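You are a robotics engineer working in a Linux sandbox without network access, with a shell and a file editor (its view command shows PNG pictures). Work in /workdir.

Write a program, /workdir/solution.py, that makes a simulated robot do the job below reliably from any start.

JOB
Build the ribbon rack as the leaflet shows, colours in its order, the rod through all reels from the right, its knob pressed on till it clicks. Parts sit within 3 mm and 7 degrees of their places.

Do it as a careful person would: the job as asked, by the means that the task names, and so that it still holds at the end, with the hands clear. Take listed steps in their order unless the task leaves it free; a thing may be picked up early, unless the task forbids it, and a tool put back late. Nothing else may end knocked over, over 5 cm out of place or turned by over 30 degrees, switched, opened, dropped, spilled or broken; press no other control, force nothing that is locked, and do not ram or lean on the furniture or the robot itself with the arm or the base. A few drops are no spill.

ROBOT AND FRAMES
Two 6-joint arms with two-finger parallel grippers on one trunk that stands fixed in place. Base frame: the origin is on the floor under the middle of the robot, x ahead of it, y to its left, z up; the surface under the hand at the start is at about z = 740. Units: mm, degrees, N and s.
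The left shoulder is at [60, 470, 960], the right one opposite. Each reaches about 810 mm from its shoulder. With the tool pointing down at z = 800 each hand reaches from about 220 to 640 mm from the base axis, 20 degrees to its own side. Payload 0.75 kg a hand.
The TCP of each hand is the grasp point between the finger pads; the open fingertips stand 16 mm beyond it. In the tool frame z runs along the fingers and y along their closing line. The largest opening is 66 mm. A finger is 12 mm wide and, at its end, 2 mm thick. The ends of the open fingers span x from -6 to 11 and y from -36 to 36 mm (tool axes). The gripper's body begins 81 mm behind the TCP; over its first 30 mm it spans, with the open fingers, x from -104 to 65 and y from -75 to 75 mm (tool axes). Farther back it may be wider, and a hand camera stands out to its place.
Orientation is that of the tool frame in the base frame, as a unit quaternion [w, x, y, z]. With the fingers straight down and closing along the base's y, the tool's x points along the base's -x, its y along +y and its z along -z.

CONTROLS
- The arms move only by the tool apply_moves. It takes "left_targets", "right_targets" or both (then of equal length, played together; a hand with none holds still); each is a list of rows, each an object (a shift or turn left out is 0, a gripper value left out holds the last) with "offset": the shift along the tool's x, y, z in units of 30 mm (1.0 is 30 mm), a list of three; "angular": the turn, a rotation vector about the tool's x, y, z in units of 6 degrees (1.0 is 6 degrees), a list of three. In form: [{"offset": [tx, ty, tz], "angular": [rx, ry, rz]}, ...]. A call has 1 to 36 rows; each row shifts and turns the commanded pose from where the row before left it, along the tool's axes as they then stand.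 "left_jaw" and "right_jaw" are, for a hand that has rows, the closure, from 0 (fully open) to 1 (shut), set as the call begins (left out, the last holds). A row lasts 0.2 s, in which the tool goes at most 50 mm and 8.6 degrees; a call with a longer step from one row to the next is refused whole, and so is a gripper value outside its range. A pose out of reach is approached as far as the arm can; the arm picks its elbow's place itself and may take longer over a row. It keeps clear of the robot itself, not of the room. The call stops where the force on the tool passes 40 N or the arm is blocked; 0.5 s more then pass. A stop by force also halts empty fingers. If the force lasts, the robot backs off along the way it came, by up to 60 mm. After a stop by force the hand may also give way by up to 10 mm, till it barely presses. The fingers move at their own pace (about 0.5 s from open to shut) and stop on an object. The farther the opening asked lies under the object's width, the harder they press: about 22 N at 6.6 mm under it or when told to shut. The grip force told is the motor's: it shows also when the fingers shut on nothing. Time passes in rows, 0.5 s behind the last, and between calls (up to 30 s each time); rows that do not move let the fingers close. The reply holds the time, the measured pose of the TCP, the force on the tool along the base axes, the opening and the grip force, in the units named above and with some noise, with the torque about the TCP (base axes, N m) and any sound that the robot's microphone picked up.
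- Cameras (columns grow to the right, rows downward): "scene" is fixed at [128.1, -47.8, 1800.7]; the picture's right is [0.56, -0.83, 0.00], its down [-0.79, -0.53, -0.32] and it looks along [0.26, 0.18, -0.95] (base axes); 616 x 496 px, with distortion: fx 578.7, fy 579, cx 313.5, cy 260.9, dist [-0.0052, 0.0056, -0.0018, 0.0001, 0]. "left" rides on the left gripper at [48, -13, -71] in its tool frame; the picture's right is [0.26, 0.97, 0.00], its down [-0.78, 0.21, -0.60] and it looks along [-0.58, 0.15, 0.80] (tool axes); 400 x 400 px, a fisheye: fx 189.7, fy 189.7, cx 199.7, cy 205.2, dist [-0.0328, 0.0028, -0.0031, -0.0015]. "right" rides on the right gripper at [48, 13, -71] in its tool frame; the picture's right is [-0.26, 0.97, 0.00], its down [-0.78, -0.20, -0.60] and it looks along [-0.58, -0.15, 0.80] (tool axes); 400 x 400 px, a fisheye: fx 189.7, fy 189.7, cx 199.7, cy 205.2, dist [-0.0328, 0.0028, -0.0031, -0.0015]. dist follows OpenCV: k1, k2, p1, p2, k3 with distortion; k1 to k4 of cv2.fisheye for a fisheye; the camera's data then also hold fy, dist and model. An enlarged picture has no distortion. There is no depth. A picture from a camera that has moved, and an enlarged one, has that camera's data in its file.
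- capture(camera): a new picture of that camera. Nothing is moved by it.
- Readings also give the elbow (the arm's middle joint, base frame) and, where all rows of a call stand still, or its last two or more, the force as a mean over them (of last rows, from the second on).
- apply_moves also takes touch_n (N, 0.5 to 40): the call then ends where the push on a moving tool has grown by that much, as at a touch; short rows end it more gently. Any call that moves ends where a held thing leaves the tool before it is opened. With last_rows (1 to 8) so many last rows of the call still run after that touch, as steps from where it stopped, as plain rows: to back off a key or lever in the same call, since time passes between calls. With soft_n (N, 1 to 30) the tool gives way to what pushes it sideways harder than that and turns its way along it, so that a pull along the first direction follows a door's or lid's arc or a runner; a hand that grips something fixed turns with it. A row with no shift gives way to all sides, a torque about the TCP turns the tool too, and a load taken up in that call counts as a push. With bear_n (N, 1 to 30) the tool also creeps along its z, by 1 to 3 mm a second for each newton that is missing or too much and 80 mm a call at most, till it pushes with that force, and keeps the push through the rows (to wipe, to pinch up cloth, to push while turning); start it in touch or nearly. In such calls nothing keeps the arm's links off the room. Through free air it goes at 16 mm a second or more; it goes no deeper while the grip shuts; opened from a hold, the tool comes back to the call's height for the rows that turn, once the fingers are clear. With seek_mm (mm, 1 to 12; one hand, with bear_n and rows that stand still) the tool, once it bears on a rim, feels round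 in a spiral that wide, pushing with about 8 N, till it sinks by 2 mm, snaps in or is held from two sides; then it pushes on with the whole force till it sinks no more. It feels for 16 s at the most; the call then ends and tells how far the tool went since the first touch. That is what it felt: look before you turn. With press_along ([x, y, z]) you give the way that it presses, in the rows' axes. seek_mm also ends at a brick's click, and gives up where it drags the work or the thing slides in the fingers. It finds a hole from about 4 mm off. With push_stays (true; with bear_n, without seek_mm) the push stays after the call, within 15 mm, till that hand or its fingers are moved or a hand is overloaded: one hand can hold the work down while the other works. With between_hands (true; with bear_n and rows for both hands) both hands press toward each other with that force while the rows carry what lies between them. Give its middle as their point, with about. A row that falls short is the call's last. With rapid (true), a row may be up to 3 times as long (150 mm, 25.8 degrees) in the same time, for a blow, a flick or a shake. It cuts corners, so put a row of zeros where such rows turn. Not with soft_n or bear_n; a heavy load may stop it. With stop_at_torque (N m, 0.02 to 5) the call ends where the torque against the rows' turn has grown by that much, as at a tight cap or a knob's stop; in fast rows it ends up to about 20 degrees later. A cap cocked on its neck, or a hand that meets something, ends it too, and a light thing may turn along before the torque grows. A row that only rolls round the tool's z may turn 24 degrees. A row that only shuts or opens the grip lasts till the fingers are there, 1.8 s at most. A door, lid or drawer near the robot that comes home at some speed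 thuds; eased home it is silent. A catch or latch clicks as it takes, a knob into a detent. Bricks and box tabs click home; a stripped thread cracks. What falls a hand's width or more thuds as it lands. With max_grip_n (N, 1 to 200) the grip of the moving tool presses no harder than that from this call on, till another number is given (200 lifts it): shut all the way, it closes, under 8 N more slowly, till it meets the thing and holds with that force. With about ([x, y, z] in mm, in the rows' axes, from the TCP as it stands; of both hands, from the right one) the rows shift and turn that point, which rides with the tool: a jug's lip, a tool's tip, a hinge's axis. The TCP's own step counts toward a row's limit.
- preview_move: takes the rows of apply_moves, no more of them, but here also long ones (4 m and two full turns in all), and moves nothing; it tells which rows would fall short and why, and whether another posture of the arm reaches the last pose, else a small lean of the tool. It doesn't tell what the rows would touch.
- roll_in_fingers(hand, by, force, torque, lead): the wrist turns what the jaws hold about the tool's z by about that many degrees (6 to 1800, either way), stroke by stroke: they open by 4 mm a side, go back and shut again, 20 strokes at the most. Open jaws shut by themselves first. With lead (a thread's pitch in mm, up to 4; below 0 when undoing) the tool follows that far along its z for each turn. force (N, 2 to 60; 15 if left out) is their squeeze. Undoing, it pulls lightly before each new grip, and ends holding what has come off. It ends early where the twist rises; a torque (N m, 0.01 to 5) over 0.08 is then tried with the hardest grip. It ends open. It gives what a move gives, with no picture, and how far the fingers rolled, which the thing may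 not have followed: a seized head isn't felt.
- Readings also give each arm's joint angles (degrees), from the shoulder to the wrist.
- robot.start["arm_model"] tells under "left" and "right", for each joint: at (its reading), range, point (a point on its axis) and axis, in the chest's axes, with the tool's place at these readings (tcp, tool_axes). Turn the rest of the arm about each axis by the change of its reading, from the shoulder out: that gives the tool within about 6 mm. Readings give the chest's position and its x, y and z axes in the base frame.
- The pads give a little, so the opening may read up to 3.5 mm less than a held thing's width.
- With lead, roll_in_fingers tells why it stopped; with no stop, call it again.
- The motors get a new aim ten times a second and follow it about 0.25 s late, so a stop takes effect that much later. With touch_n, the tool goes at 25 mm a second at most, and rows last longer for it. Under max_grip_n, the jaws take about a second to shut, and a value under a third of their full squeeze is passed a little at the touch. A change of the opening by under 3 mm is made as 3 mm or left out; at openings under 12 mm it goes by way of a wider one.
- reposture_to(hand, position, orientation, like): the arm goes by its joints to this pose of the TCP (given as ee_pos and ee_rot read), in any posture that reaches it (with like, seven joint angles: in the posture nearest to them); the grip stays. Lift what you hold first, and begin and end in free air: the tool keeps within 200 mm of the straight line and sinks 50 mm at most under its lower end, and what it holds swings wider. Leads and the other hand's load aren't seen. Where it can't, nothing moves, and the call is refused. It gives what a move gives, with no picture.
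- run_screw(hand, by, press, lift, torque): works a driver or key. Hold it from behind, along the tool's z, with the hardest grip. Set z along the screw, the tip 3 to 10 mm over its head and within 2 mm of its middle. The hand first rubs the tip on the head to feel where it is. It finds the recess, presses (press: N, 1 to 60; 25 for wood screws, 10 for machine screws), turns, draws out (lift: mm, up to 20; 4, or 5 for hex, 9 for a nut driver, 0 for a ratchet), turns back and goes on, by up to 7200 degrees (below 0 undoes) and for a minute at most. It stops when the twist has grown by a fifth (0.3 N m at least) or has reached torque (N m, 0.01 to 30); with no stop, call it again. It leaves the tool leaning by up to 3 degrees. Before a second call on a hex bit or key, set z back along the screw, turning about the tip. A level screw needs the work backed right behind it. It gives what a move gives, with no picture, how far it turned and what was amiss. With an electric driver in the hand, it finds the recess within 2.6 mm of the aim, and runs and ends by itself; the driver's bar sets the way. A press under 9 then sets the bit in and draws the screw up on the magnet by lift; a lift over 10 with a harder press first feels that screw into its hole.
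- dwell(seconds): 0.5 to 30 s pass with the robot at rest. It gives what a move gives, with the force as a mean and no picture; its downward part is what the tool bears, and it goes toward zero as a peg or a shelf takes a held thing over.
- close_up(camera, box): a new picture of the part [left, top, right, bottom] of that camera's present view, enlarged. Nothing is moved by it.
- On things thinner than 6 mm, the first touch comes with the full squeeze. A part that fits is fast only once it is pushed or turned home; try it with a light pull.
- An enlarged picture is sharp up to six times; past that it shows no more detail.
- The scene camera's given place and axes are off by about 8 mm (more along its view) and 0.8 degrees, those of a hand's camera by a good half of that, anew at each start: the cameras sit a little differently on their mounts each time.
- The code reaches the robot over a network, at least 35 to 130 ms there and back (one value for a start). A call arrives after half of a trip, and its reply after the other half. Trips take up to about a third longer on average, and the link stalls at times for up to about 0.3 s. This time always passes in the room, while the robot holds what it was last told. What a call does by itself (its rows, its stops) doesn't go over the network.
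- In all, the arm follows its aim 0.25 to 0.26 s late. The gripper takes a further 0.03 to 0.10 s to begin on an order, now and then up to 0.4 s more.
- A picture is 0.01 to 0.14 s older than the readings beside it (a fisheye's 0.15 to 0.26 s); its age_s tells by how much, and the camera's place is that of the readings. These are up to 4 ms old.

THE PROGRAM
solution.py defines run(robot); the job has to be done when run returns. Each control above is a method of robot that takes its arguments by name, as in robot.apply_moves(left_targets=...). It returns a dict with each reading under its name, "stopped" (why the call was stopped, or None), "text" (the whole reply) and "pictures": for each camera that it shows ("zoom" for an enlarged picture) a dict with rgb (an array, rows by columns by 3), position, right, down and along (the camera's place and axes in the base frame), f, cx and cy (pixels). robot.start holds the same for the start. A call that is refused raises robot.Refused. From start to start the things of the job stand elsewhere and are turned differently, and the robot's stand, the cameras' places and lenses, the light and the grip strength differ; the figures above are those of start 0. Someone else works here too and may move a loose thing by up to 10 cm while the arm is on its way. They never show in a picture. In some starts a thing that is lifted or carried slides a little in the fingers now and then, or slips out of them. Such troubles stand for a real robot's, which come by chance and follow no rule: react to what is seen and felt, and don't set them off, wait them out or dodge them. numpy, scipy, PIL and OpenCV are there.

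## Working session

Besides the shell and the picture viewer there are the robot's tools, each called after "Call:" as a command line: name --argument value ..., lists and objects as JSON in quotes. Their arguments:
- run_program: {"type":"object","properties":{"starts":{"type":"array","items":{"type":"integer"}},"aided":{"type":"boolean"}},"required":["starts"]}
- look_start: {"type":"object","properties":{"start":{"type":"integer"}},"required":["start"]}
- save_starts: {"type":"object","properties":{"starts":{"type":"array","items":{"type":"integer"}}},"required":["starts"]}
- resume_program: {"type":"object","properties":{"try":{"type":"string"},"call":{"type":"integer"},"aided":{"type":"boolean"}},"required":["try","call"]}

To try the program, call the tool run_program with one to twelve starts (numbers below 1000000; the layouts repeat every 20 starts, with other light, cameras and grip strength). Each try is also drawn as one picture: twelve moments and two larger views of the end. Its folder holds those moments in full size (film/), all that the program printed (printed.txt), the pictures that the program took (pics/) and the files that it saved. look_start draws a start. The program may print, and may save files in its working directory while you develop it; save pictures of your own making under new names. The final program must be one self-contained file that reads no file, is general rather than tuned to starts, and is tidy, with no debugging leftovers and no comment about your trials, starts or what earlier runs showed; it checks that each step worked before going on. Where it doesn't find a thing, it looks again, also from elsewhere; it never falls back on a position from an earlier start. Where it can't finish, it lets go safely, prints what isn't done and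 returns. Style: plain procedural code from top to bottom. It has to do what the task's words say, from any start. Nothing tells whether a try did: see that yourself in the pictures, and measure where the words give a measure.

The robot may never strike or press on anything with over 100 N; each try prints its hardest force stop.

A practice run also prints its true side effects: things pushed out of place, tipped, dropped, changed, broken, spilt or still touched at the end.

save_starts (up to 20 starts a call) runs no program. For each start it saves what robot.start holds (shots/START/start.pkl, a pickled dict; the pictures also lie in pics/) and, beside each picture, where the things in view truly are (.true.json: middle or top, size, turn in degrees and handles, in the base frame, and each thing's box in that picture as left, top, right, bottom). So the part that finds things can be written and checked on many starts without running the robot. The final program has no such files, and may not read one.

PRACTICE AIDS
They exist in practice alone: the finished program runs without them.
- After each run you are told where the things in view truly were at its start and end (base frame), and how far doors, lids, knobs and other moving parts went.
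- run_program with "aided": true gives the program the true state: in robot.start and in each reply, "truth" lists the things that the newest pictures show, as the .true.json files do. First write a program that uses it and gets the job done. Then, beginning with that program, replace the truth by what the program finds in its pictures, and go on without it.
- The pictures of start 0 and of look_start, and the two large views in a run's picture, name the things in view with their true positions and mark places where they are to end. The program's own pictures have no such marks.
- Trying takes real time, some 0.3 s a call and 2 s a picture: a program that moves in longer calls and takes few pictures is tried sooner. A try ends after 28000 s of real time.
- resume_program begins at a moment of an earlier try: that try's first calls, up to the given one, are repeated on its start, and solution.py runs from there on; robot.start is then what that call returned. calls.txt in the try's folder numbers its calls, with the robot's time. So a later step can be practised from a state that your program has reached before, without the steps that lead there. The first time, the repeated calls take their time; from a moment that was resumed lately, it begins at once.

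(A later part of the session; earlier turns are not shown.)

View /workdir/runs/039_start283/film.png

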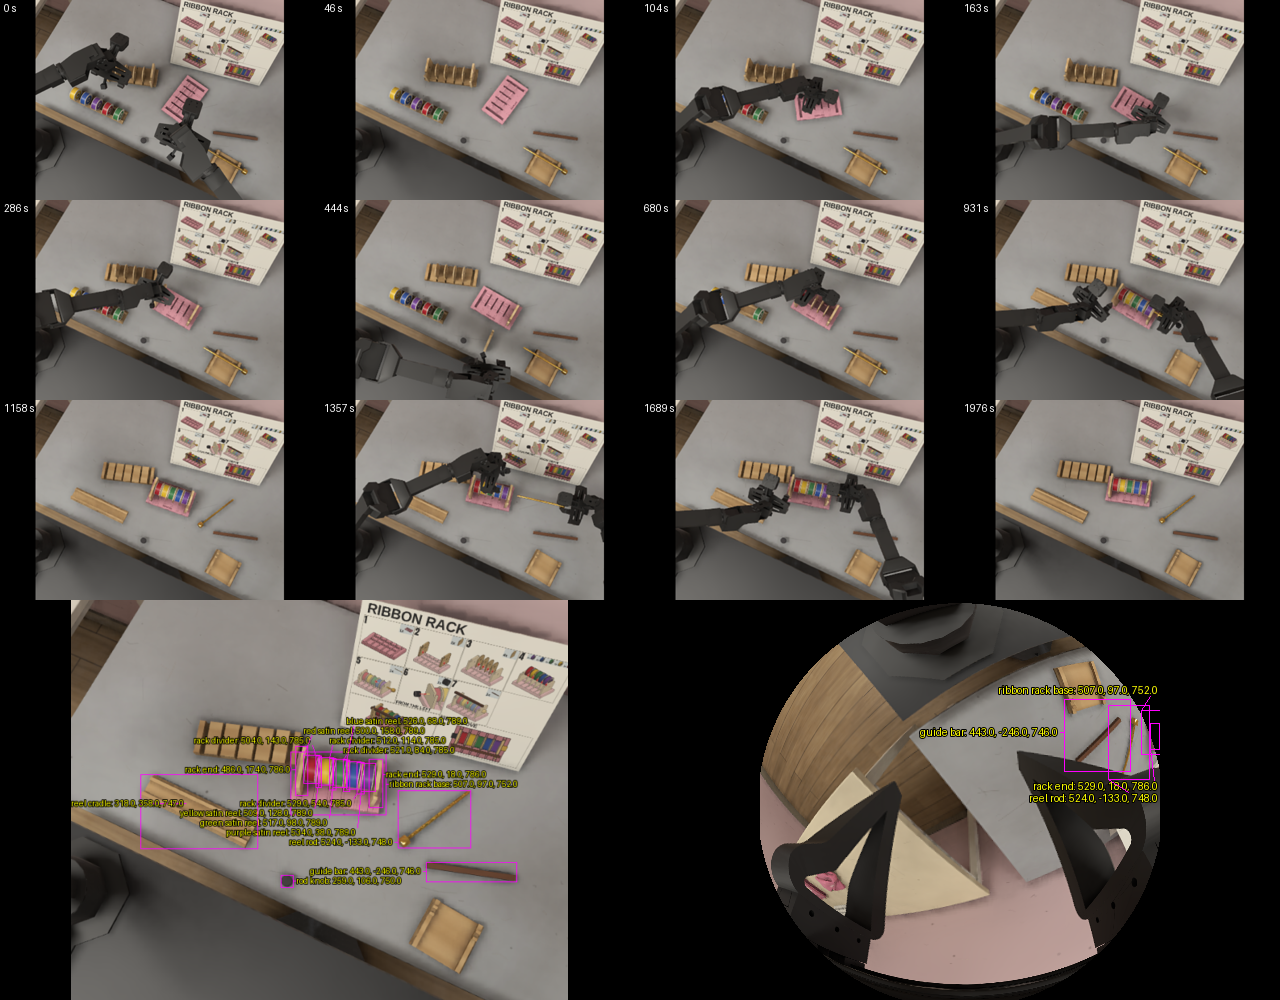

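```bash
cd /workdir/dev; R=../runs/039_start283; sed -n 1,3p $R/calls.txt | cut -c1-200; awk '{print}' $R/calls.txt | grep -n -i "close_up" | awk -F: '$1>150 && $1<330' | cut -c1-90 | awk 'NR%3==0' | head -40; sed -n 1,110p src/steps.py
```

```text
1 0.8 s reposture_to
2 1.6 s reposture_to
3 5.3 s apply_moves
160:160 332.8 s close_up
165:165 379.4 s close_up
170:170 394.7 s close_up
176:176 414.4 s close_up
180:180 452.5 s close_up
187:187 472.0 s close_up
211:211 514.4 s close_up
219:219 528.8 s close_up
228:228 542.5 s close_up
247:247 568.2 s close_up
256:256 582.2 s close_up
265:265 596.4 s close_up
273:273 609.0 s close_up
286:286 628.1 s close_up
298:298 648.1 s close_up
311:311 670.7 s close_up
320:320 680.1 s close_up


# ---------------------------------------------------------------- putting the parts in

def in_rack(w, hand, T):
    """The tool pose at which the part in a hand has the pose T in the rack."""
    return carrying(w, hand, where(w, "base") @ T)


def take(w, name, goals, limits=(1.5, 1.2, 1.5)):
    """Lifts a part with the grip that suits it best where it lies and in one of its poses in the rack.
    A part that lies awkwardly is turned first. Returns the hand."""
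    hand, grips = fitting_grips(w, name)
    misfit = min(np.linalg.norm(six(w["value"][name] @ grip) * np.repeat([1, 40], 3)) for grip in grips)
    if held(w, hand) == name and misfit < 20:
        return hand
    for _ in range(4):
        if w["parent"][name] not in SIDE:
            ready(w, hand)
            others, options = standing(w, (name,)), []
            for k, grip in enumerate(grips):
                taking, twin = easiest(hand, name, where(w, name), grip, others)
                placing = max(min(ease(hand, T, span(name, grip)[1], others), 8 + leeway(hand, T))
                              for T in where(w, "base") @ np.array(goals) @ grip)
                if taking > (-10 if w["parent"][name] else 2):
                    options.append((min(taking, placing) - 0.05 * k, grip, twin))
            if options:
                _, grip, twin = max(options, key=lambda option: option[0])
                anchor(w, hand)
                grasp(w, hand, name, grip, limits, twin)
                move(w, hand, [raised(where(w, hand), 30)], 40)
                check_grip(w, hand)
                return hand
        shift_part(w, name)
    raise Trouble("the %s hand cannot get at the %s" % (hand, name))


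def rolled(w, hand, seat, approach):
    """The seat of the round part in a hand, rolled so that the hand comes from above, as far as it
    has room there and where it approaches from."""
    def worth(T):
        _, back, down = (T @ inv(w["value"][held(w, hand)]))[:3, 2] * [1, 1, -1]
        room = min(leeway(hand, in_rack(w, hand, U)) for U in (T, shift(*approach) @ T))
        return min(room, 15) - 20 * abs(np.arctan2(back, down))

    return max((seat @ turn(EX, a) for a in range(-180, 180, 4)), key=worth)


def see_work(w, hand, corners, names=(), camera=None):
    """Looks at a part of the rack, and at how the part in the hand stands to it."""
    check_grip(w, hand)
    name, camera = held(w, hand), camera or hand
    view = expect(w, camera, apply(where(w, "base"), corners), ["base"], 0.06)
    see_held(w, camera, view, name)
    for other in names:
        observe(w, camera, view, other)


def line_up(w, hand, T, point, limits, degrees=1.2):
    """Brings a point of the part in a hand to where it is when the part has the pose T in the rack."""
    in_tool = apply(w["value"][held(w, hand)], point)
    return settle(w, hand, in_rack(w, hand, T), where(w, "base"), limits, in_tool, degrees)


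def check_seat(w, hand, name, spread, corners):
    """Looks at a part that was let go, and returns how it stands to its seat."""
    jostle(w, "base")
    hang(w, name, "base", w["value"][name], spread)
    expect(w, hand, apply(where(w, "base"), corners), ["base", name])
    return inv(SEAT[name]) @ w["value"][name]


def seat_plate(w, name):
    """Sets an end or a divider in its slot: the front corner goes in first and finds the slot's end.
    It is aimed a little short, since a soft arm that meets the rim slides outwards."""
    seat = SEAT[name]
    half, lean = (46, 4) if kind_of(name) == "end" else (30, 6)
    corner, foot = -half * EY, np.array([-half * EY, half * EY])
    region = box_corners(seat[0, 3] + np.array([-45, 45]), (-58, 50), (0, 75))

    def leaning(back, depth, degrees=lean):
        return seat @ shift(0, back - half, BASE_TOP - SLOT_FLOOR - depth) @ turn(EX, degrees) @ shift(y=half)

    hand = take(w, name, [leaning(0, 8, 2)], (2, 1, 2))
    travel(w, hand, in_rack(w, hand, leaning(5, -30)))
    for push, short in ((1.5, 0.3), (3.5, 0.8), (5.5, 1.3), (2.5, 0.3)):
        aside = shift(-short * SIDE[hand])
        see_work(w, hand, region)
        move(w, hand, [in_rack(w, hand, aside @ leaning(5, -6))], 40)
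        see_work(w, hand, region)
        line_up(w, hand, aside @ leaning(5, -5), corner, (0.6, 1.5, 3))
        way = [in_rack(w, hand, T) for T in (
            aside @ leaning(5, 5), leaning(-push, 5.5), leaning(0.5 - push, 8, 0), leaning(0.75 - push / 2, 11.5, 0))]
        move(w, hand, way, 20)
        if miss(w, hand, way[-1], PINCH)[0][2] > -2:
            break
        jostle(w, "base")
        loosen(w, name, 3 * slip_of(w, name))
        see_work(w, hand, region)
        if apply(between(w, "base", name), foot)[:, 2].max() < SLOT_FLOOR + 4.5:
            break
        move(w, hand, [raised(where(w, hand), 25)], 40)
    else:
        raise Trouble("the %s does not go into its slot" % name)
    release(w, hand)
    beside = where(w, "base") @ shift(20 * SIDE[hand], 0, 45) @ between(w, "base", hand)
    move(w, hand, [raised(where(w, hand), 40), drawn_in(hand, beside)])
    w["value"][name] = seat
    off = check_seat(w, hand, name, spread_of([0.3, 0.7, 2], [3, 1.5, 0.4]), region)
    if apply(off, foot)[:, 2].max() > 2.5:
```

```bash
cd /workdir/dev; grep -n "def end_shape" -A22 src/parts.py; grep -n "SYMMETRY\|FLIPS\|^SEAT\|EDGEWISE =" -A2 src/parts.py | head -40; ls ../runs/039_start283/film
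```

```text
65:def end_shape():
66-    back = [(46, 0), (46, 62), (41, 72), (32, 76), (-23.5, 76), (-25.5, 74)]
67-    notch = [(-25.5, NOTCH_Z), (-38.5, NOTCH_Z)]
68-    horn = [(-38.5, 74), (-40.5, 76), (-46, 76), (-46, 0)]
69-    pieces = [back + [(-25.5, 0)], notch + [(-46, 0), (46, 0)], horn + [(-38.5, 0)]]
70-    return plate_shape(4.5, back + notch + horn, pieces, ROD_Y)
71-
72-
73-def divider_shape():
74-    profile = [(-30, 0), (30, 0)] + [(30 * np.cos(a), 49.4 + 23.7 * np.sin(a)) for a in np.linspace(0, np.pi, 17)]
75-    return plate_shape(2.0, profile, [profile], 0.0)
76-
77-
78-def reel_shape():
79-    shape = new_shape()
80-    add_round(shape, -10.3, 10.3, 27.5)
81-    rings = ((12, 29, 64), (10.3, 29, 64), (10.2, 27.6, 48), (12, 20.9, 40), (12, 11, 24), (12, 6.35, 12))
82-    for k in (-1, 1):
83-        add_round(shape, 11.15 * k - 0.85, 11.15 * k + 0.85, 29)
84-        for x, radius, n in rings:
85-            add_ring(shape, k * x, 0, 0, radius, n)
86-    return shape
87-
24:SEAT = {"end 0": shift(END_X[0], 0, SLOT_FLOOR), "end 1": shift(END_X[1], 0, SLOT_FLOOR),
25-        **{"divider %d" % k: shift(x, ROD_Y, SLOT_FLOOR) for k, x in enumerate(DIVIDER_X)},
26-        **{name: shift(x, ROD_Y, REEL_Z) for name, x in zip(REELS, BAY_X)},
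00_0s.png
01_46s.png
02_104s.png
03_163s.png
04_286s.png
05_444s.png
06_680s.png
07_931s.png
08_1158s.png
09_1357s.png
10_1689s.png
11_1976s.png
```

```bash
cd /workdir/dev; R=../runs/039_start283; F=$(ls $R/pics/*_zoom.png | awk -F/ '{split($NF,a,"_"); if (a[1]+0>=138 && a[1]+0<=232) print $0}'); echo $F | wc -w; python3 - $F <<'E'
import sys,cv2,numpy as np,os
ims=[]
for f in sys.argv[1:]:
    im=cv2.resize(cv2.imread(f),(250,250),interpolation=cv2.INTER_AREA); cv2.putText(im,os.path.basename(f)[:3],(3,14),0,.5,(0,255,0),1); ims.append(im)
while len(ims)%7: ims.append(ims[0]*0)
cv2.imwrite('v.png',np.vstack([np.hstack(ims[i:i+7]) for i in range(0,len(ims),7)]))
E
sed -n 110,116p src/steps.py; cat src/handle.py | sed -n 60,180p
```

```text
30
    if apply(off, foot)[:, 2].max() > 2.5:
        raise Trouble("the %s is not down in its slot" % name)


def seat_reel(w, name):
    """Lowers a reel, held across its width, between its two plates."""
    seat, x = SEAT[name], SEAT[name][0, 3]
              for k in sorted(chosen, key=lambda k: -merits[0, k]) for lie in stable_lies(kind_of(name), 30)]
    places = [T for T in places if map_at(w["table"], apply(T, body["skin"])).min() > 0]
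    return [T for T in places if gap([(body, T)], others, 15) > 12]


def plan_shift(w, name, others, handy):
    """The first of the fewest moves, each a grip and a place, after which a part lies handy."""
    holder, places = w["parent"][name], free_places(w, name, others)
    holds = [(hand, grip) for grip in any_grips(kind_of(name)) for hand in SIDE if held(w, hand) in (None, name)]
    if holder in SIDE:
        queue = [(holder, inv(w["value"][name]), None, None)]
    else:
        around = standing(w, (name,))
        options = [(*easiest(hand, name, where(w, name), grip, around), hand, grip) for hand, grip in holds]
        options.sort(key=lambda option: -round(option[0] / 3))
        queue = [(hand, grip, twin, None) for score, twin, hand, grip in options if score > 0]
    for hand, grip, twin, first in queue:
        width = span(name, grip)[1]
        reached = [ease(hand, T @ grip, width, others) > 12 for T in places]
        for T in (T for T, ok in zip(places, reached) if ok):
            move_on = first or (hand, grip, twin, T)
            if handy(T):
                return move_on
            usable = [ease(h, T @ g, span(name, g)[1], others) > 12 for h, g in holds]
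            queue += [(*hold, None, move_on) for hold, ok in zip(holds, usable) if ok]
            holds = [hold for hold, ok in zip(holds, usable) if not ok]
        places = [T for T, ok in zip(places, reached) if not ok]
    return None


def drag_way(w, name, others):
    """The shifts by which a part gets round other things to where it can be gripped, or else to the best spot.
    They go on beyond it by as much as the soft arm trails."""
    T, around = where(w, name), standing(w, (name,))
    spots, merits = open_spots(w, name, others)
    ways = np.vstack([np.zeros(3), (spots - middle_of(w, name)) * [1, 1, 0]])
    room = np.array([gap([(body_of(name), pose(way + 4 * EZ) @ T)], around, 12) for way in ways])
    steps = np.linalg.norm(ways[:, None] - ways, axis=2)
    steps *= (steps < np.maximum(30, 10 + np.sort(steps)[:, 1:2])) * (room > min(room[0] - 1.5, 2)) * (4 - room / 4)
    cost, before = dijkstra(steps, indices=0, return_predecessors=True)
    reached = [k for k in np.argsort(cost) if np.isfinite(cost[k]) and np.linalg.norm(ways[k]) > 25]
    grips = [(hand, T @ grip, span(name, grip)[1]) for hand in SIDE for grip in any_grips(kind_of(name))]
    handy = (k for k in reached if any(ease(hand, pose(ways[k]) @ U, width, others) > 11 for hand, U, width in grips))
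    way = [next(handy, max(reached, key=lambda k: merits[0, k - 1], default=0))]
    while way[0]:
        way.insert(0, before[way[0]])
    way = ways[way]
    return np.vstack([way] + [way[-1] + mm * unit(way[-1] - way[-2]) for mm in (12, 24) if len(way) > 1])


def plan_drag(w, name, others):
    """A hand, its pose with the closed fingertips on top of a part, and as much of the way as it can go."""
    body, around = body_of(name), standing(w, (name,))
    rates = body["planes"][:, :3] @ where(w, name)[2, :3]
    top = middle_of(w, name) + EZ * np.min(-(body["planes"] @ [*body["centre"], 1])[rates > 0.01] / rates[rates > 0.01])
    touches = [shift(*top + 5.2 * np.sin(np.radians(tilt)) * EZ) @ tool_turn(yaw, tilt) @ shift(-PINCH[0], 0, -16)
               for tilt in (0, 20, 35, 48, 60) for yaw in range(-180, 180, 20)]
    way = drag_way(w, name, others)[:16]

    def passable(hand, T):
        return ease(hand, T, 0, around) > 10 and room_at(hand, raised(T, -DRAG_PRESS)) > 0

    plans = [(hand, U, list(takewhile(lambda step: passable(hand, pose(step) @ U), way)))
             for U in touches for hand in SIDE if not held(w, hand)]
    plan = max(plans, key=lambda plan: len(plan[2]))
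    if len(plan[2]) < 2:
        raise lost(w, name)
    return plan


def drag(w, name, others):
    """Draws a part that no hand can grip towards open table. It has to be looked for afterwards."""
    hand, touch, way = plan_drag(w, name, others)
    touch = inv(where(w, name)) @ touch
    ready(w, hand)
    travel(w, hand, above(where(w, name) @ touch, 45), 30)
    expect(w, hand, corners_of(w, name), [name], 0.2)
    move(w, hand, [raised(where(w, name) @ touch, 12)], 40, 0)
    settle(w, hand, raised(where(w, name) @ touch, 12), shift(), (2, 2, 3), degrees=3)
    pressed, trouble = raised(where(w, name) @ touch, -DRAG_PRESS), lost(w, name)
    move(w, hand, [pose(step) @ pressed for step in way], 30)
    raise trouble


def put_down(w, hand, T):
    name = held(w, hand)
    travel(w, hand, raised(carrying(w, hand, T), 25))
    check_grip(w, hand)
    see_held(w, hand, snap(w, hand, corners_of(w, name), 0.1), name)
    move(w, hand, [raised(carrying(w, hand, T), 7)], 30)
    settle(w, hand, raised(carrying(w, hand, T), 7), shift(), (4, 4, 3), degrees=1)
    move(w, hand, [raised(carrying(w, hand, T), -1.5)], 20)
    relax(w, [hand])
    release(w, hand, T)
    move(w, hand, [above(where(w, hand), 45)])
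    expect(w, hand, corners_of(w, name), [name], 0.15)


def lay_aside(w, hand):
    """Puts what a hand holds on the best spot that it gets to, and lets it go as low as it can."""
    name, others = held(w, hand), standing(w)
    if name:
        width, places = span(name, inv(w["value"][name]))[1], free_places(w, name, others)
        places = [raised(T, mm) for mm in (0, 4, 8, 16) for T in places]
        put_down(w, hand, max(places, key=lambda T: min(12, ease(hand, carrying(w, hand, T), width, others))))


def shift_part(w, name, taken=()):
    """Puts a part down elsewhere or another way up, or drags it, to get it handy for the hand that fits it."""
    fitter, grips = fitting_grips(w, name)
    others = standing(w, (name,)) + list(taken)
    plan = plan_shift(w, name, others, lambda T: any(easiest(fitter, name, T, grip, others)[0] > 15 for grip in grips))
    if not plan and w["parent"][name] in SIDE:
        lay_aside(w, w["parent"][name])
        raise lost(w, name)
    hand, grip, twin, T = plan or drag(w, name, others)
    if held(w, hand) != name:
        ready(w, hand)
        grasp(w, hand, name, grip, (1.5, 0.8, 0.8), twin)
        move(w, hand, [raised(where(w, hand), 30)], 40)
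    put_down(w, hand, T)
```

View /workdir/dev/v.png

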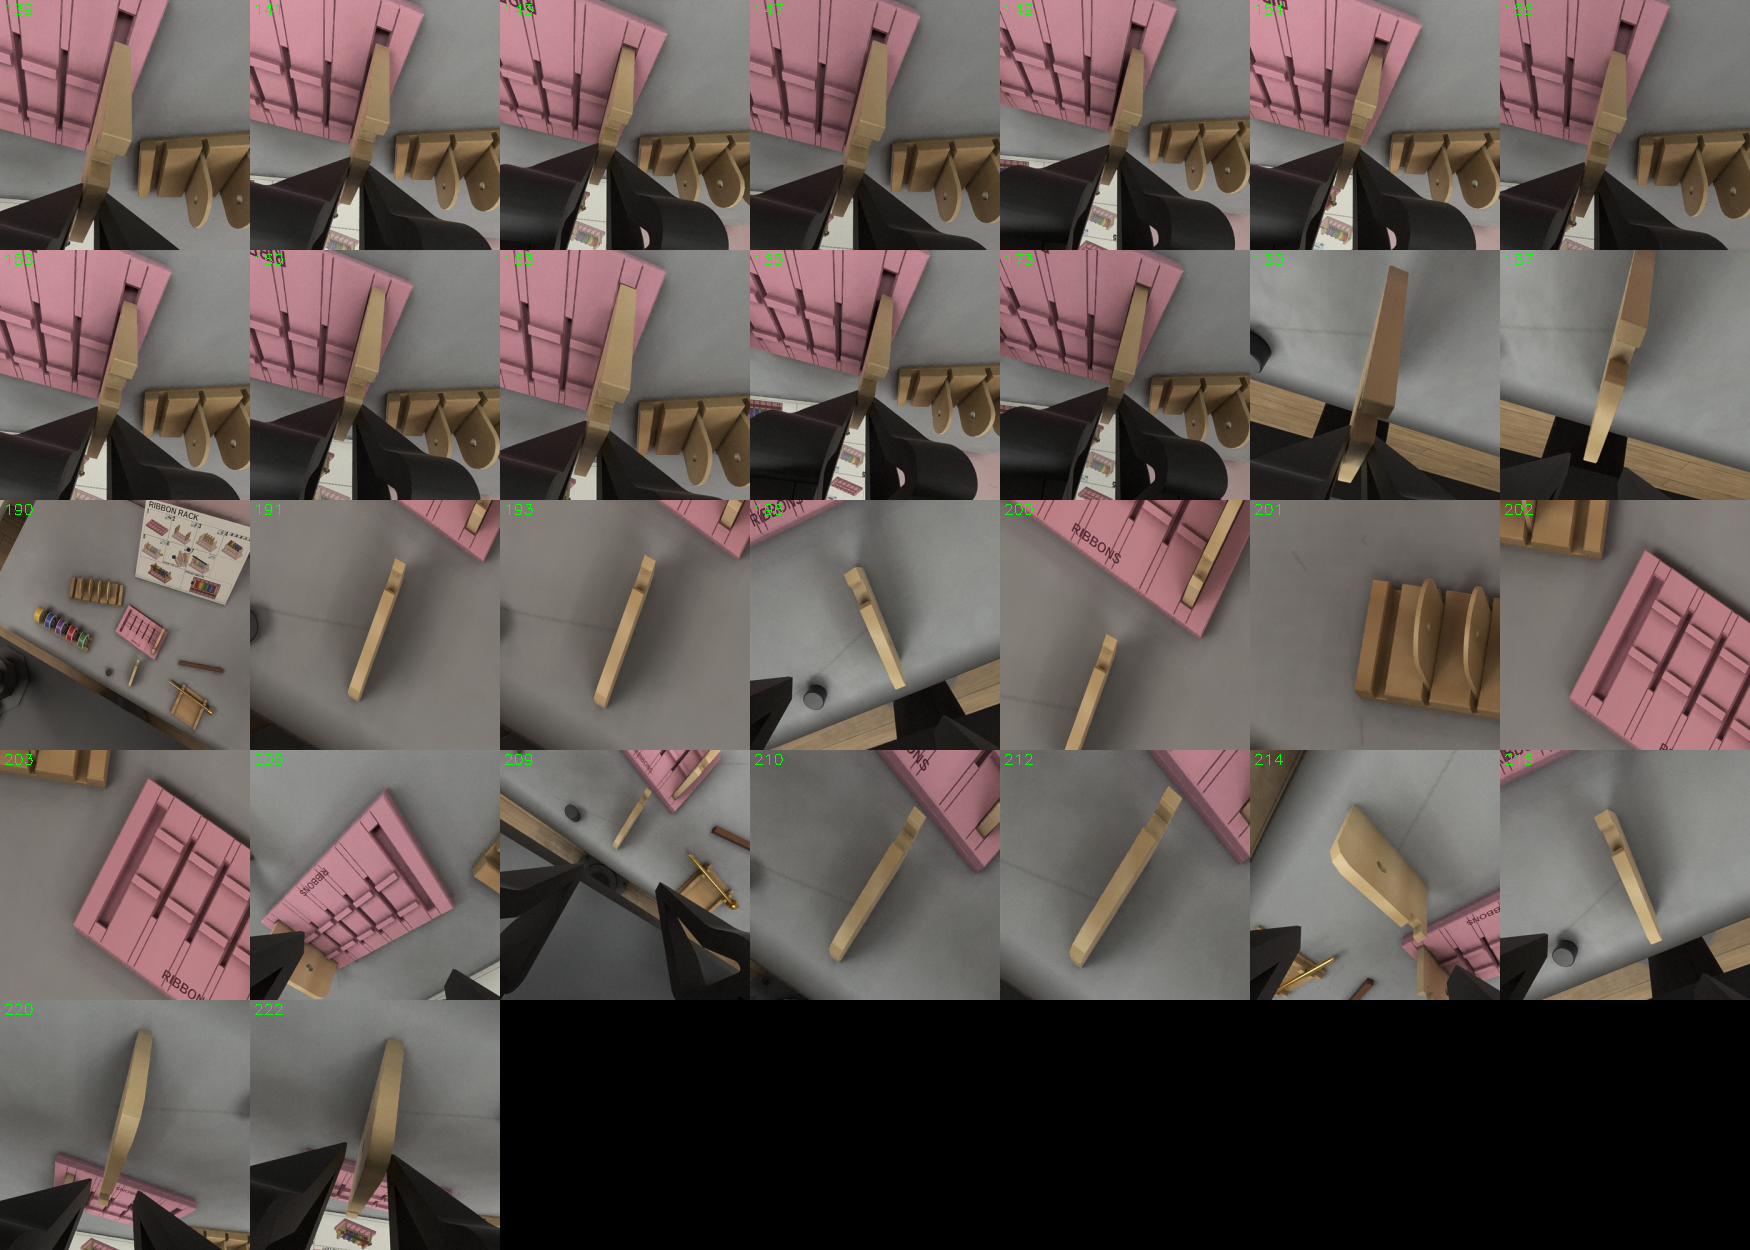

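```bash
cd /workdir/dev; R=../runs/039_start283; F=$(ls $R/pics/*_zoom.png | awk -F/ '{split($NF,a,"_"); if (a[1]+0>=223 && a[1]+0<=244 || a[1]+0>=430 && a[1]+0<=470) print $0}'); echo $F | wc -w; python3 - $F <<'E'
import sys,cv2,numpy as np,os
ims=[]
for f in sys.argv[1:]:
    im=cv2.resize(cv2.imread(f),(300,300),interpolation=cv2.INTER_AREA); cv2.putText(im,os.path.basename(f)[:3],(3,14),0,.5,(0,255,0),1); ims.append(im)
while len(ims)%6: ims.append(ims[0]*0)
cv2.imwrite('v.png',np.vstack([np.hstack(ims[i:i+6]) for i in range(0,len(ims),6)]))
E
sed -n 186,232p $R/calls.txt | tr '\n' ';'; ls $R/pics | awk -F_ '$1+0>=186 && $1+0<=232' | grep png | tr '\n' ' '; sed -n 20,64p src/parts.py
```

```text
15
186 471.9 s apply_moves;187 472.0 s close_up;188 473.4 s apply_moves;189 474.4 s apply_moves;190 475.4 s apply_moves;191 476.4 s apply_moves;192 477.6 s apply_moves;193 478.6 s apply_moves;194 479.6 s apply_moves;195 480.6 s apply_moves;196 481.8 s apply_moves;197 483.6 s apply_moves;198 485.2 s apply_moves;199 493.4 s apply_moves;200 495.4 s apply_moves;201 495.5 s close_up;202 497.3 s apply_moves;203 498.5 s apply_moves;204 499.7 s apply_moves;205 501.3 s apply_moves;206 502.9 s apply_moves;207 503.0 s close_up;208 504.1 s reposture_to;209 512.2 s apply_moves;210 514.2 s apply_moves;211 514.4 s close_up;212 516.7 s apply_moves;213 516.8 s close_up;214 518.7 s apply_moves;215 520.3 s apply_moves;216 526.7 s apply_moves;217 526.8 s close_up;218 528.7 s apply_moves;219 528.8 s close_up;220 532.2 s apply_moves;221 533.8 s apply_moves;222 536.0 s apply_moves;223 536.1 s close_up;224 537.5 s reposture_to;225 539.8 s apply_moves;226 539.9 s close_up;227 542.4 s apply_moves;228 542.5 s close_up;229 543.9 s apply_moves;230 545.5 s apply_moves;231 547.1 s apply_moves;232 550.6 s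 apply_moves;187_zoom.png 190_zoom.png 191_zoom.png 193_zoom.png 196_zoom.png 200_zoom.png 201_zoom.png 202_zoom.png 203_zoom.png 205_zoom.png 209_zoom.png 210_zoom.png 212_zoom.png 214_zoom.png 216_zoom.png 220_zoom.png 222_zoom.png ROD_LENGTH = 184.0
REELS = ["reel %d" % k for k in range(5)]
PINCH = np.array([3.2, 0.0, 11.0])
ROD_Z = SLOT_FLOOR + HOLE_Z
SEAT = {"end 0": shift(END_X[0], 0, SLOT_FLOOR), "end 1": shift(END_X[1], 0, SLOT_FLOOR),
        **{"divider %d" % k: shift(x, ROD_Y, SLOT_FLOOR) for k, x in enumerate(DIVIDER_X)},
        **{name: shift(x, ROD_Y, REEL_Z) for name, x in zip(REELS, BAY_X)},
        "rod": shift(84.5, ROD_Y, ROD_Z), "knob": shift(-95, ROD_Y, ROD_Z),
        "bar": shift(0, NOTCH_Y, SLOT_FLOOR + NOTCH_Z + 6)}


def base_shape():
    shape = new_shape()
    slots = sorted([(x, 4.87, -46.8, 46.8) for x in END_X] + [(x, 2.3, -20.9, 40.9) for x in DIVIDER_X])
    add_solid(shape, box_corners((-99.6, 99.6), (-57.6, 57.6), (0, SLOT_FLOOR)))
    add_line(shape, level_frame((-100, 100), (-58, 58), BASE_TOP - 1), True)
    add_line(shape, level_frame((-99.6, 99.6), (-57.6, 57.6), 0), True)
    walls = [-100] + [x + k * half for x, half, _, _ in slots for k in (-1, 1)] + [100]
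    for xs in zip(walls[::2], walls[1::2]):
        add_solid(shape, box_corners(xs, (-58, 58), (0, BASE_TOP - 1)))
    for x, half, front, back in slots:
        add_line(shape, level_frame((x - half, x + half), (front, back), BASE_TOP - 1), True)
        for ys in ((-58, front), (back, 58)):
            add_solid(shape, box_corners((x - half - 1, x + half + 1), ys, (0, BASE_TOP - 1)))
            for side in (x - half - 0.6, x + half + 0.6):
                add_line(shape, [[side, ys[0] + 1, BASE_TOP], [side, ys[1] - 1, BASE_TOP]], sort=GROOVE)
    for x in BAY_X:
        for y in (ROD_Y - 18, ROD_Y + 18):
            add_box(shape, (x - 12.2, x + 12.2), (y - 3, y + 3), (BASE_TOP - 1, 23.5))
    return shape


def plate_shape(half, profile, pieces, hole_y):
    shape = new_shape()
    for x in (-half, half):
        add_line(shape, [(x, y, z) for y, z in profile], True, 2.0)
        add_ring(shape, x, hole_y, HOLE_Z, 4.85, 12)
    for piece in pieces:
        add_solid(shape, [(x, y, z) for x in (-half, half) for y, z in piece])
    for y, z in profile:
        if z == 0 or len(pieces) > 1:
            add_line(shape, [(-half, y, z), (half, y, z)], step=1.3)
    return shape
```

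View /workdir/dev/v.png

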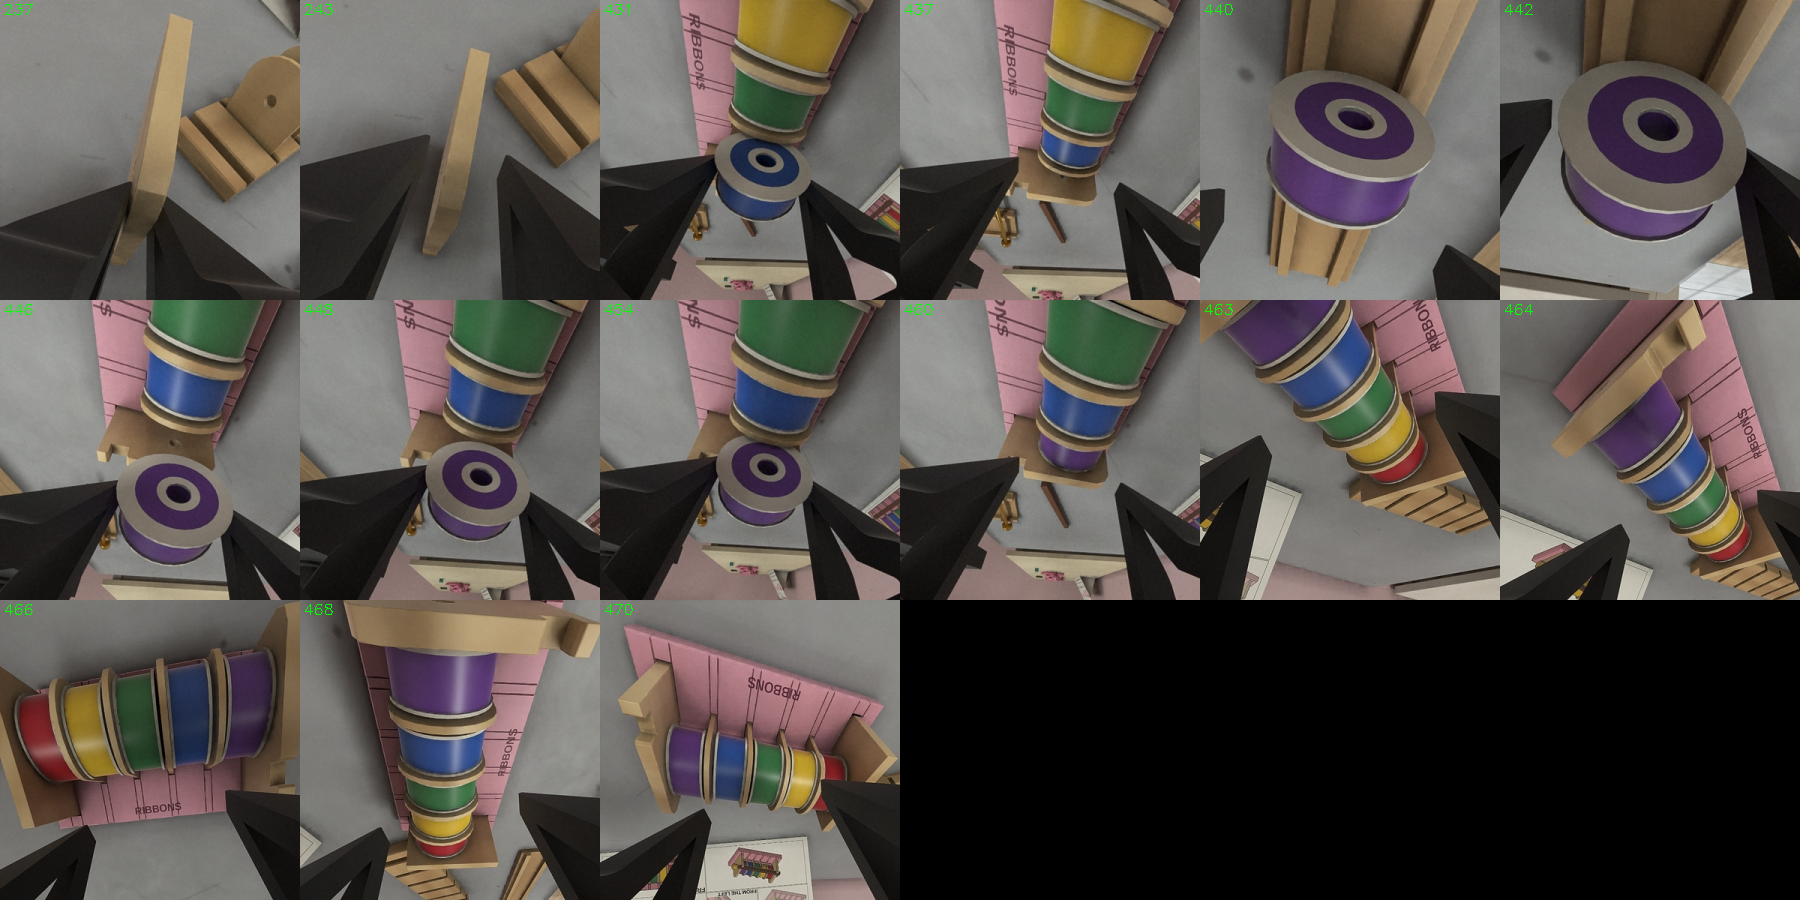

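```bash
cd /workdir/dev; R=../runs/039_start283; F=$(ls $R/pics/*_zoom.png | awk -F/ '{split($NF,a,"_"); if (a[1]+0>=237 && a[1]+0<=292) print $0}'); python3 - $F <<'E'
import sys,cv2,numpy as np,os
ims=[]
for f in sys.argv[1:]:
    im=cv2.resize(cv2.imread(f),(280,280),interpolation=cv2.INTER_AREA); cv2.putText(im,os.path.basename(f)[:3],(3,14),0,.5,(0,255,0),1); ims.append(im)
while len(ims)%6: ims.append(ims[0]*0)
cv2.imwrite('v.png',np.vstack([np.hstack(ims[i:i+6]) for i in range(0,len(ims),6)]))
E
for d in ../runs/039_* ../runs/037_start27[125] ../runs/031_start149; do echo $(basename $d) first $(date -r $(ls -tr $d/pics/* | head -1) +%H:%M) last $(date -r $(ls -t $d/pics/* | head -1) +%H:%M) film $(date -r $d/film.png +%H:%M) pics $(ls $d/pics/*.png | wc -l); done; grep -n "def see_held" -A16 src/*.py; grep -n "def grasp" -A42 src/grip.py; grep -n "FLIPS =" src/*.py
```

```text
039_start283 first 00:00 last 00:00 film 00:00 pics 350
039_start284 first 00:00 last 00:00 film 00:00 pics 138
039_start285 first 00:00 last 00:00 film 00:00 pics 220
039_start286 first 00:00 last 00:00 film 00:00 pics 144
039_start287 first 00:00 last 00:00 film 00:00 pics 159
039_start288 first 00:00 last 00:00 film 00:00 pics 139
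039_start289 first 00:00 last 00:00 film 00:00 pics 149
039_start290 first 00:00 last 00:00 film 00:00 pics 142
039_start291 first 00:00 last 00:00 film 00:00 pics 179
039_start292 first 00:00 last 00:00 film 00:00 pics 141
039_start293 first 00:00 last 00:00 film 00:00 pics 149
039_start294 first 00:00 last 00:00 film 00:00 pics 142
037_start271 first 00:00 last 00:00 film 00:00 pics 162
037_start272 first 00:00 last 00:00 film 00:00 pics 152
037_start275 first 00:00 last 00:00 film 00:00 pics 151
031_start149 first 00:00 last 00:00 film 00:00 pics 1334
src/grip.py:155:def see_held(w, camera, view, name):
src/grip.py-156-    """Finds how a thing now sits in the fingers."""
src/grip.py-157-    for size, least in ((0.5, 0.35 if kind_of(name) == "divider" else 0.45), (8, 0.35), (40, 0.4)):
src/grip.py-158-        loosen(w, name, size * slip_of(w, name))
src/grip.py-159-        if observe(w, camera, view, name, least):
src/grip.py-160-            return
src/grip.py-161-    raise Trouble("the camera does not show the %s in the fingers" % name)
src/grip.py-162-
src/grip.py-163-
src/grip.py-164-def grasp(w, hand, name, grip, limits=(1.5, 1.2, 1.5), twin=np.eye(4)):
src/grip.py-165-    """Closes a hand on a thing. The twin is the turn, one that leaves the thing looking the same,
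src/grip.py-166-    in whose frame the grip is given."""
src/grip.py-167-    thickness, width = span(name, grip)
src/grip.py-168-    names = [w["parent"][name], name] if w["parent"][name] else [name]
src/grip.py-169-
src/grip.py-170-    def goal():
src/grip.py-171-        T = where(w, name) @ twin @ grip
164:def grasp(w, hand, name, grip, limits=(1.5, 1.2, 1.5), twin=np.eye(4)):
165-    """Closes a hand on a thing. The twin is the turn, one that leaves the thing looking the same,
166-    in whose frame the grip is given."""
167-    thickness, width = span(name, grip)
168-    names = [w["parent"][name], name] if w["parent"][name] else [name]
169-
170-    def goal():
171-        T = where(w, name) @ twin @ grip
172-        return raised(T, max(0, -over_table(gripper(T, width)[:4])))
173-
174-    planned = gap(gripper(goal(), width), standing(w, (name,)), 2)
175-    travel(w, hand, above(goal(), 45), width)
176-    expect(w, hand, corners_of(w, name), names, 0.2)
177-    if gap(gripper(goal(), width), standing(w, (name,))) < planned - 3:
178-        raise Trouble("the %s needs another grip where it is now" % name)
179-    move(w, hand, [above(goal(), mm) for mm in (33, 0)])
180-    if miss(w, hand, goal(), PINCH)[0][2] < -6:
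181-        raise lost(w, name)
182-    expect(w, hand, corners_of(w, name), names, 0.2)
183-    if not settle(w, hand, goal(), where(w, hand), limits):
184-        relax(w, [hand])
185-    set_jaw(w, hand, 0)
186-    if not firm(w, hand, thickness):
187-        raise lost(w, name)
188-    hang(w, name, hand, between(w, hand, name) @ twin, spread_of(0.5, 0.5))
189-
190-
191-def release(w, hand, T=None):
192-    """Lets a thing go, on the table at the pose T or else in the rack."""
193-    name = held(w, hand)
194-    width = span(name, inv(w["value"][name]))[1]
195-    if T is None:
196-        hang(w, name, "base", between(w, "base", name), spread_of(1.5, 1.5))
197-    else:
198-        leave_at(w, name, T, 4, 3)
199-    set_jaw(w, hand, width)
200-
201-
202-def jostle(w, name, mm=1.0, degrees=0.6):
203-    """Allows for a thing having slid on the table."""
204-    loosen(w, name, upright_spread(where(w, name), mm, 0.02, 0.01, degrees))
205-
206-
src/grip.py:13:FLIPS = [shift(), turn(EZ, 180)]
```

View /workdir/dev/v.png

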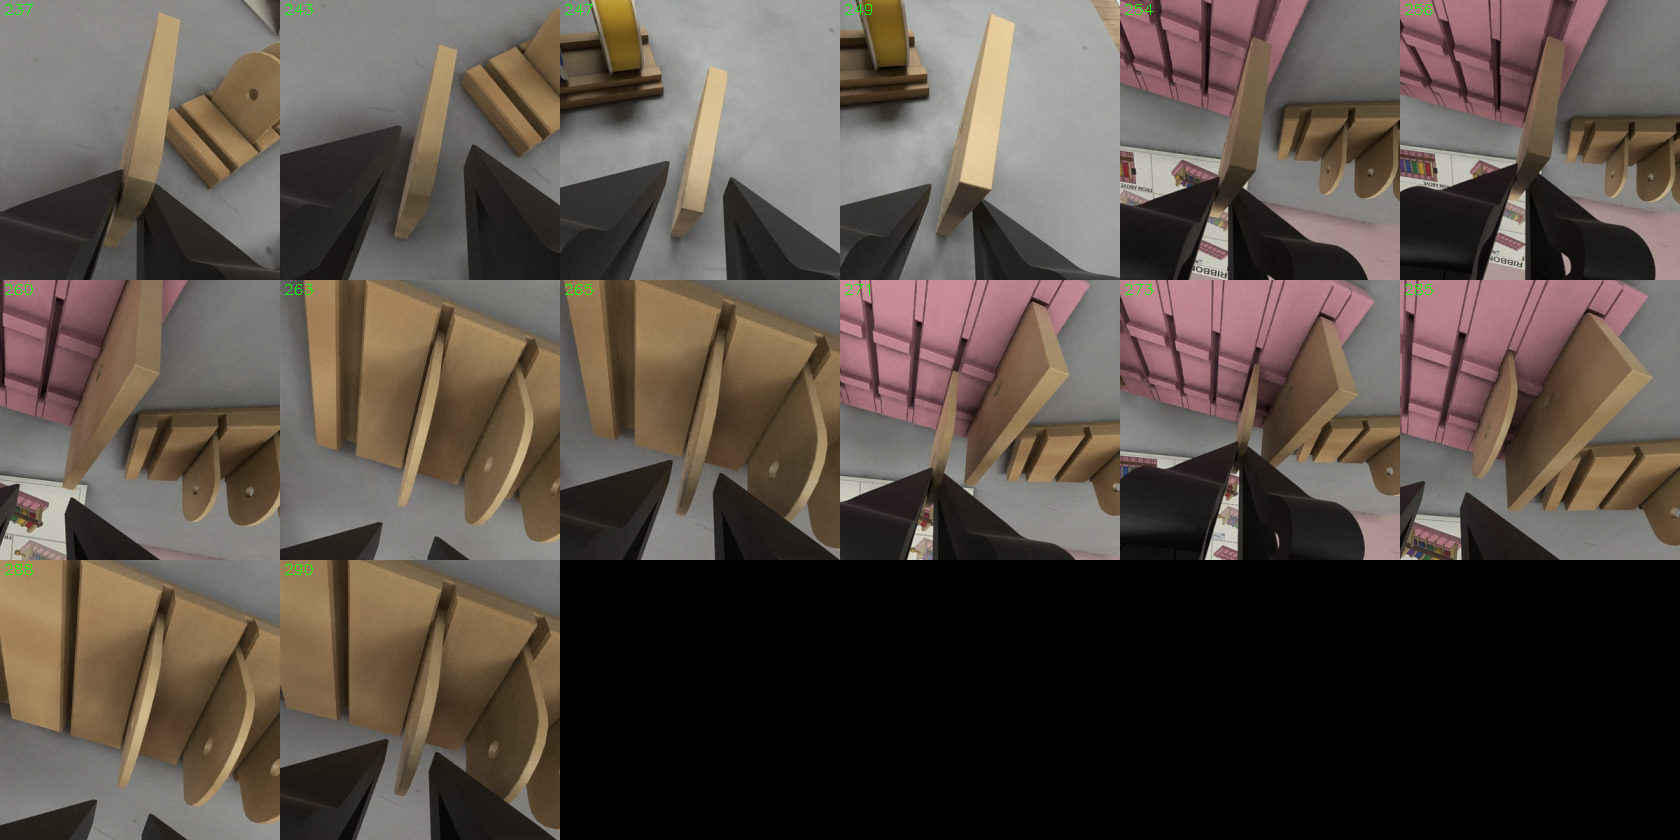

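View /workdir/runs/039_start285/film.png

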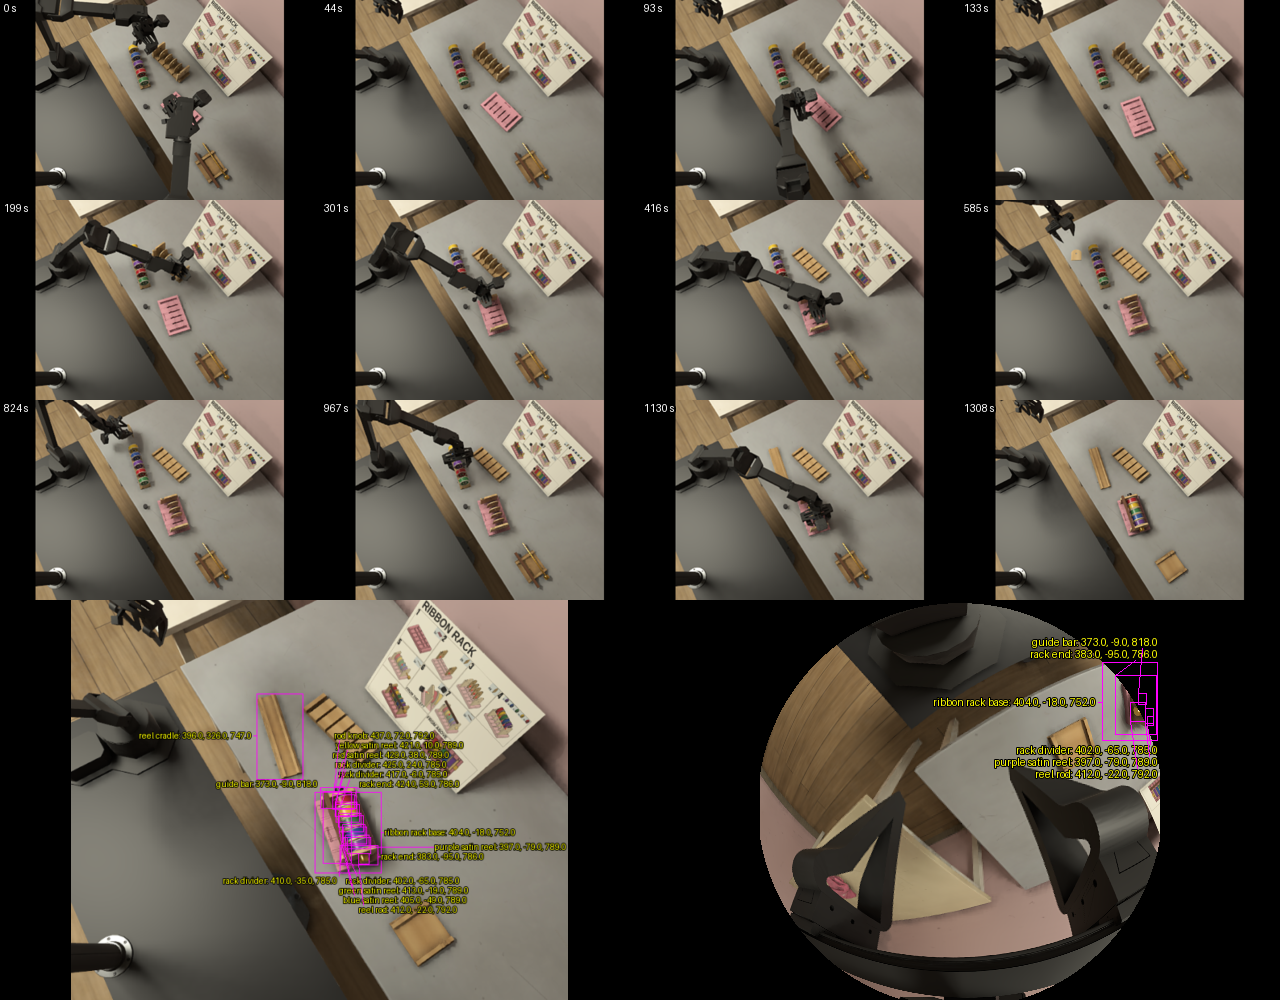

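View /workdir/runs/039_start291/film.png

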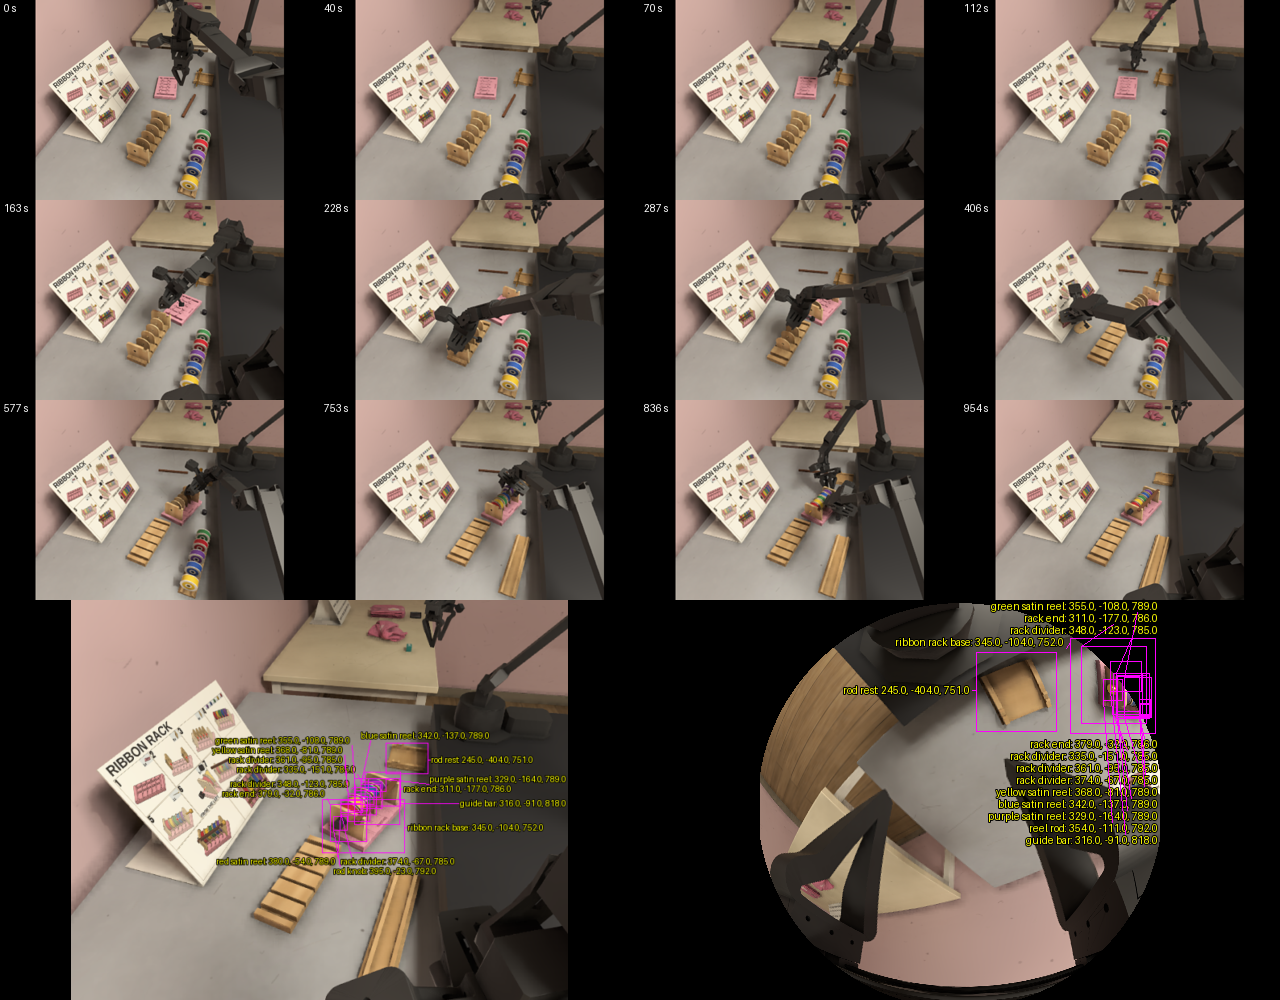

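```bash
cd /workdir; cmp solution.py runs/039_start294/solution.py && echo "same file as tried"; grep -n -i -E "debug|truth|pickle|open\(|dbg|trial|earlier run" solution.py; head -22 solution.py
```

```text
same file as tried
"""Builds the ribbon rack in the leaflet's order: base, ends, dividers, reels, rod, knob and guide bar.

Things are found by fitting their edges to enlarged pictures. The arms' readings are some millimetres
and degrees off, so each grip and each fit is lined up by the hands' cameras and checked afterwards.
A step that fails is begun again, once what was dropped or moved has been found.

Poses are 4 x 4 matrices in mm. The dict w holds all that is known of the world. run() is at the end.
"""
from itertools import takewhile

import cv2
import numpy as np
from scipy.linalg import block_diag
from scipy.optimize import linear_sum_assignment
from scipy.sparse.csgraph import dijkstra
from scipy.spatial import ConvexHull


# ---------------------------------------------------------------- poses, and the arms' geometry

SIDE = {"left": 1.0, "right": -1.0}
SHOULDER = {hand: np.array([60.0, 470.0 * side, 960.0]) for hand, side in SIDE.items()}
```

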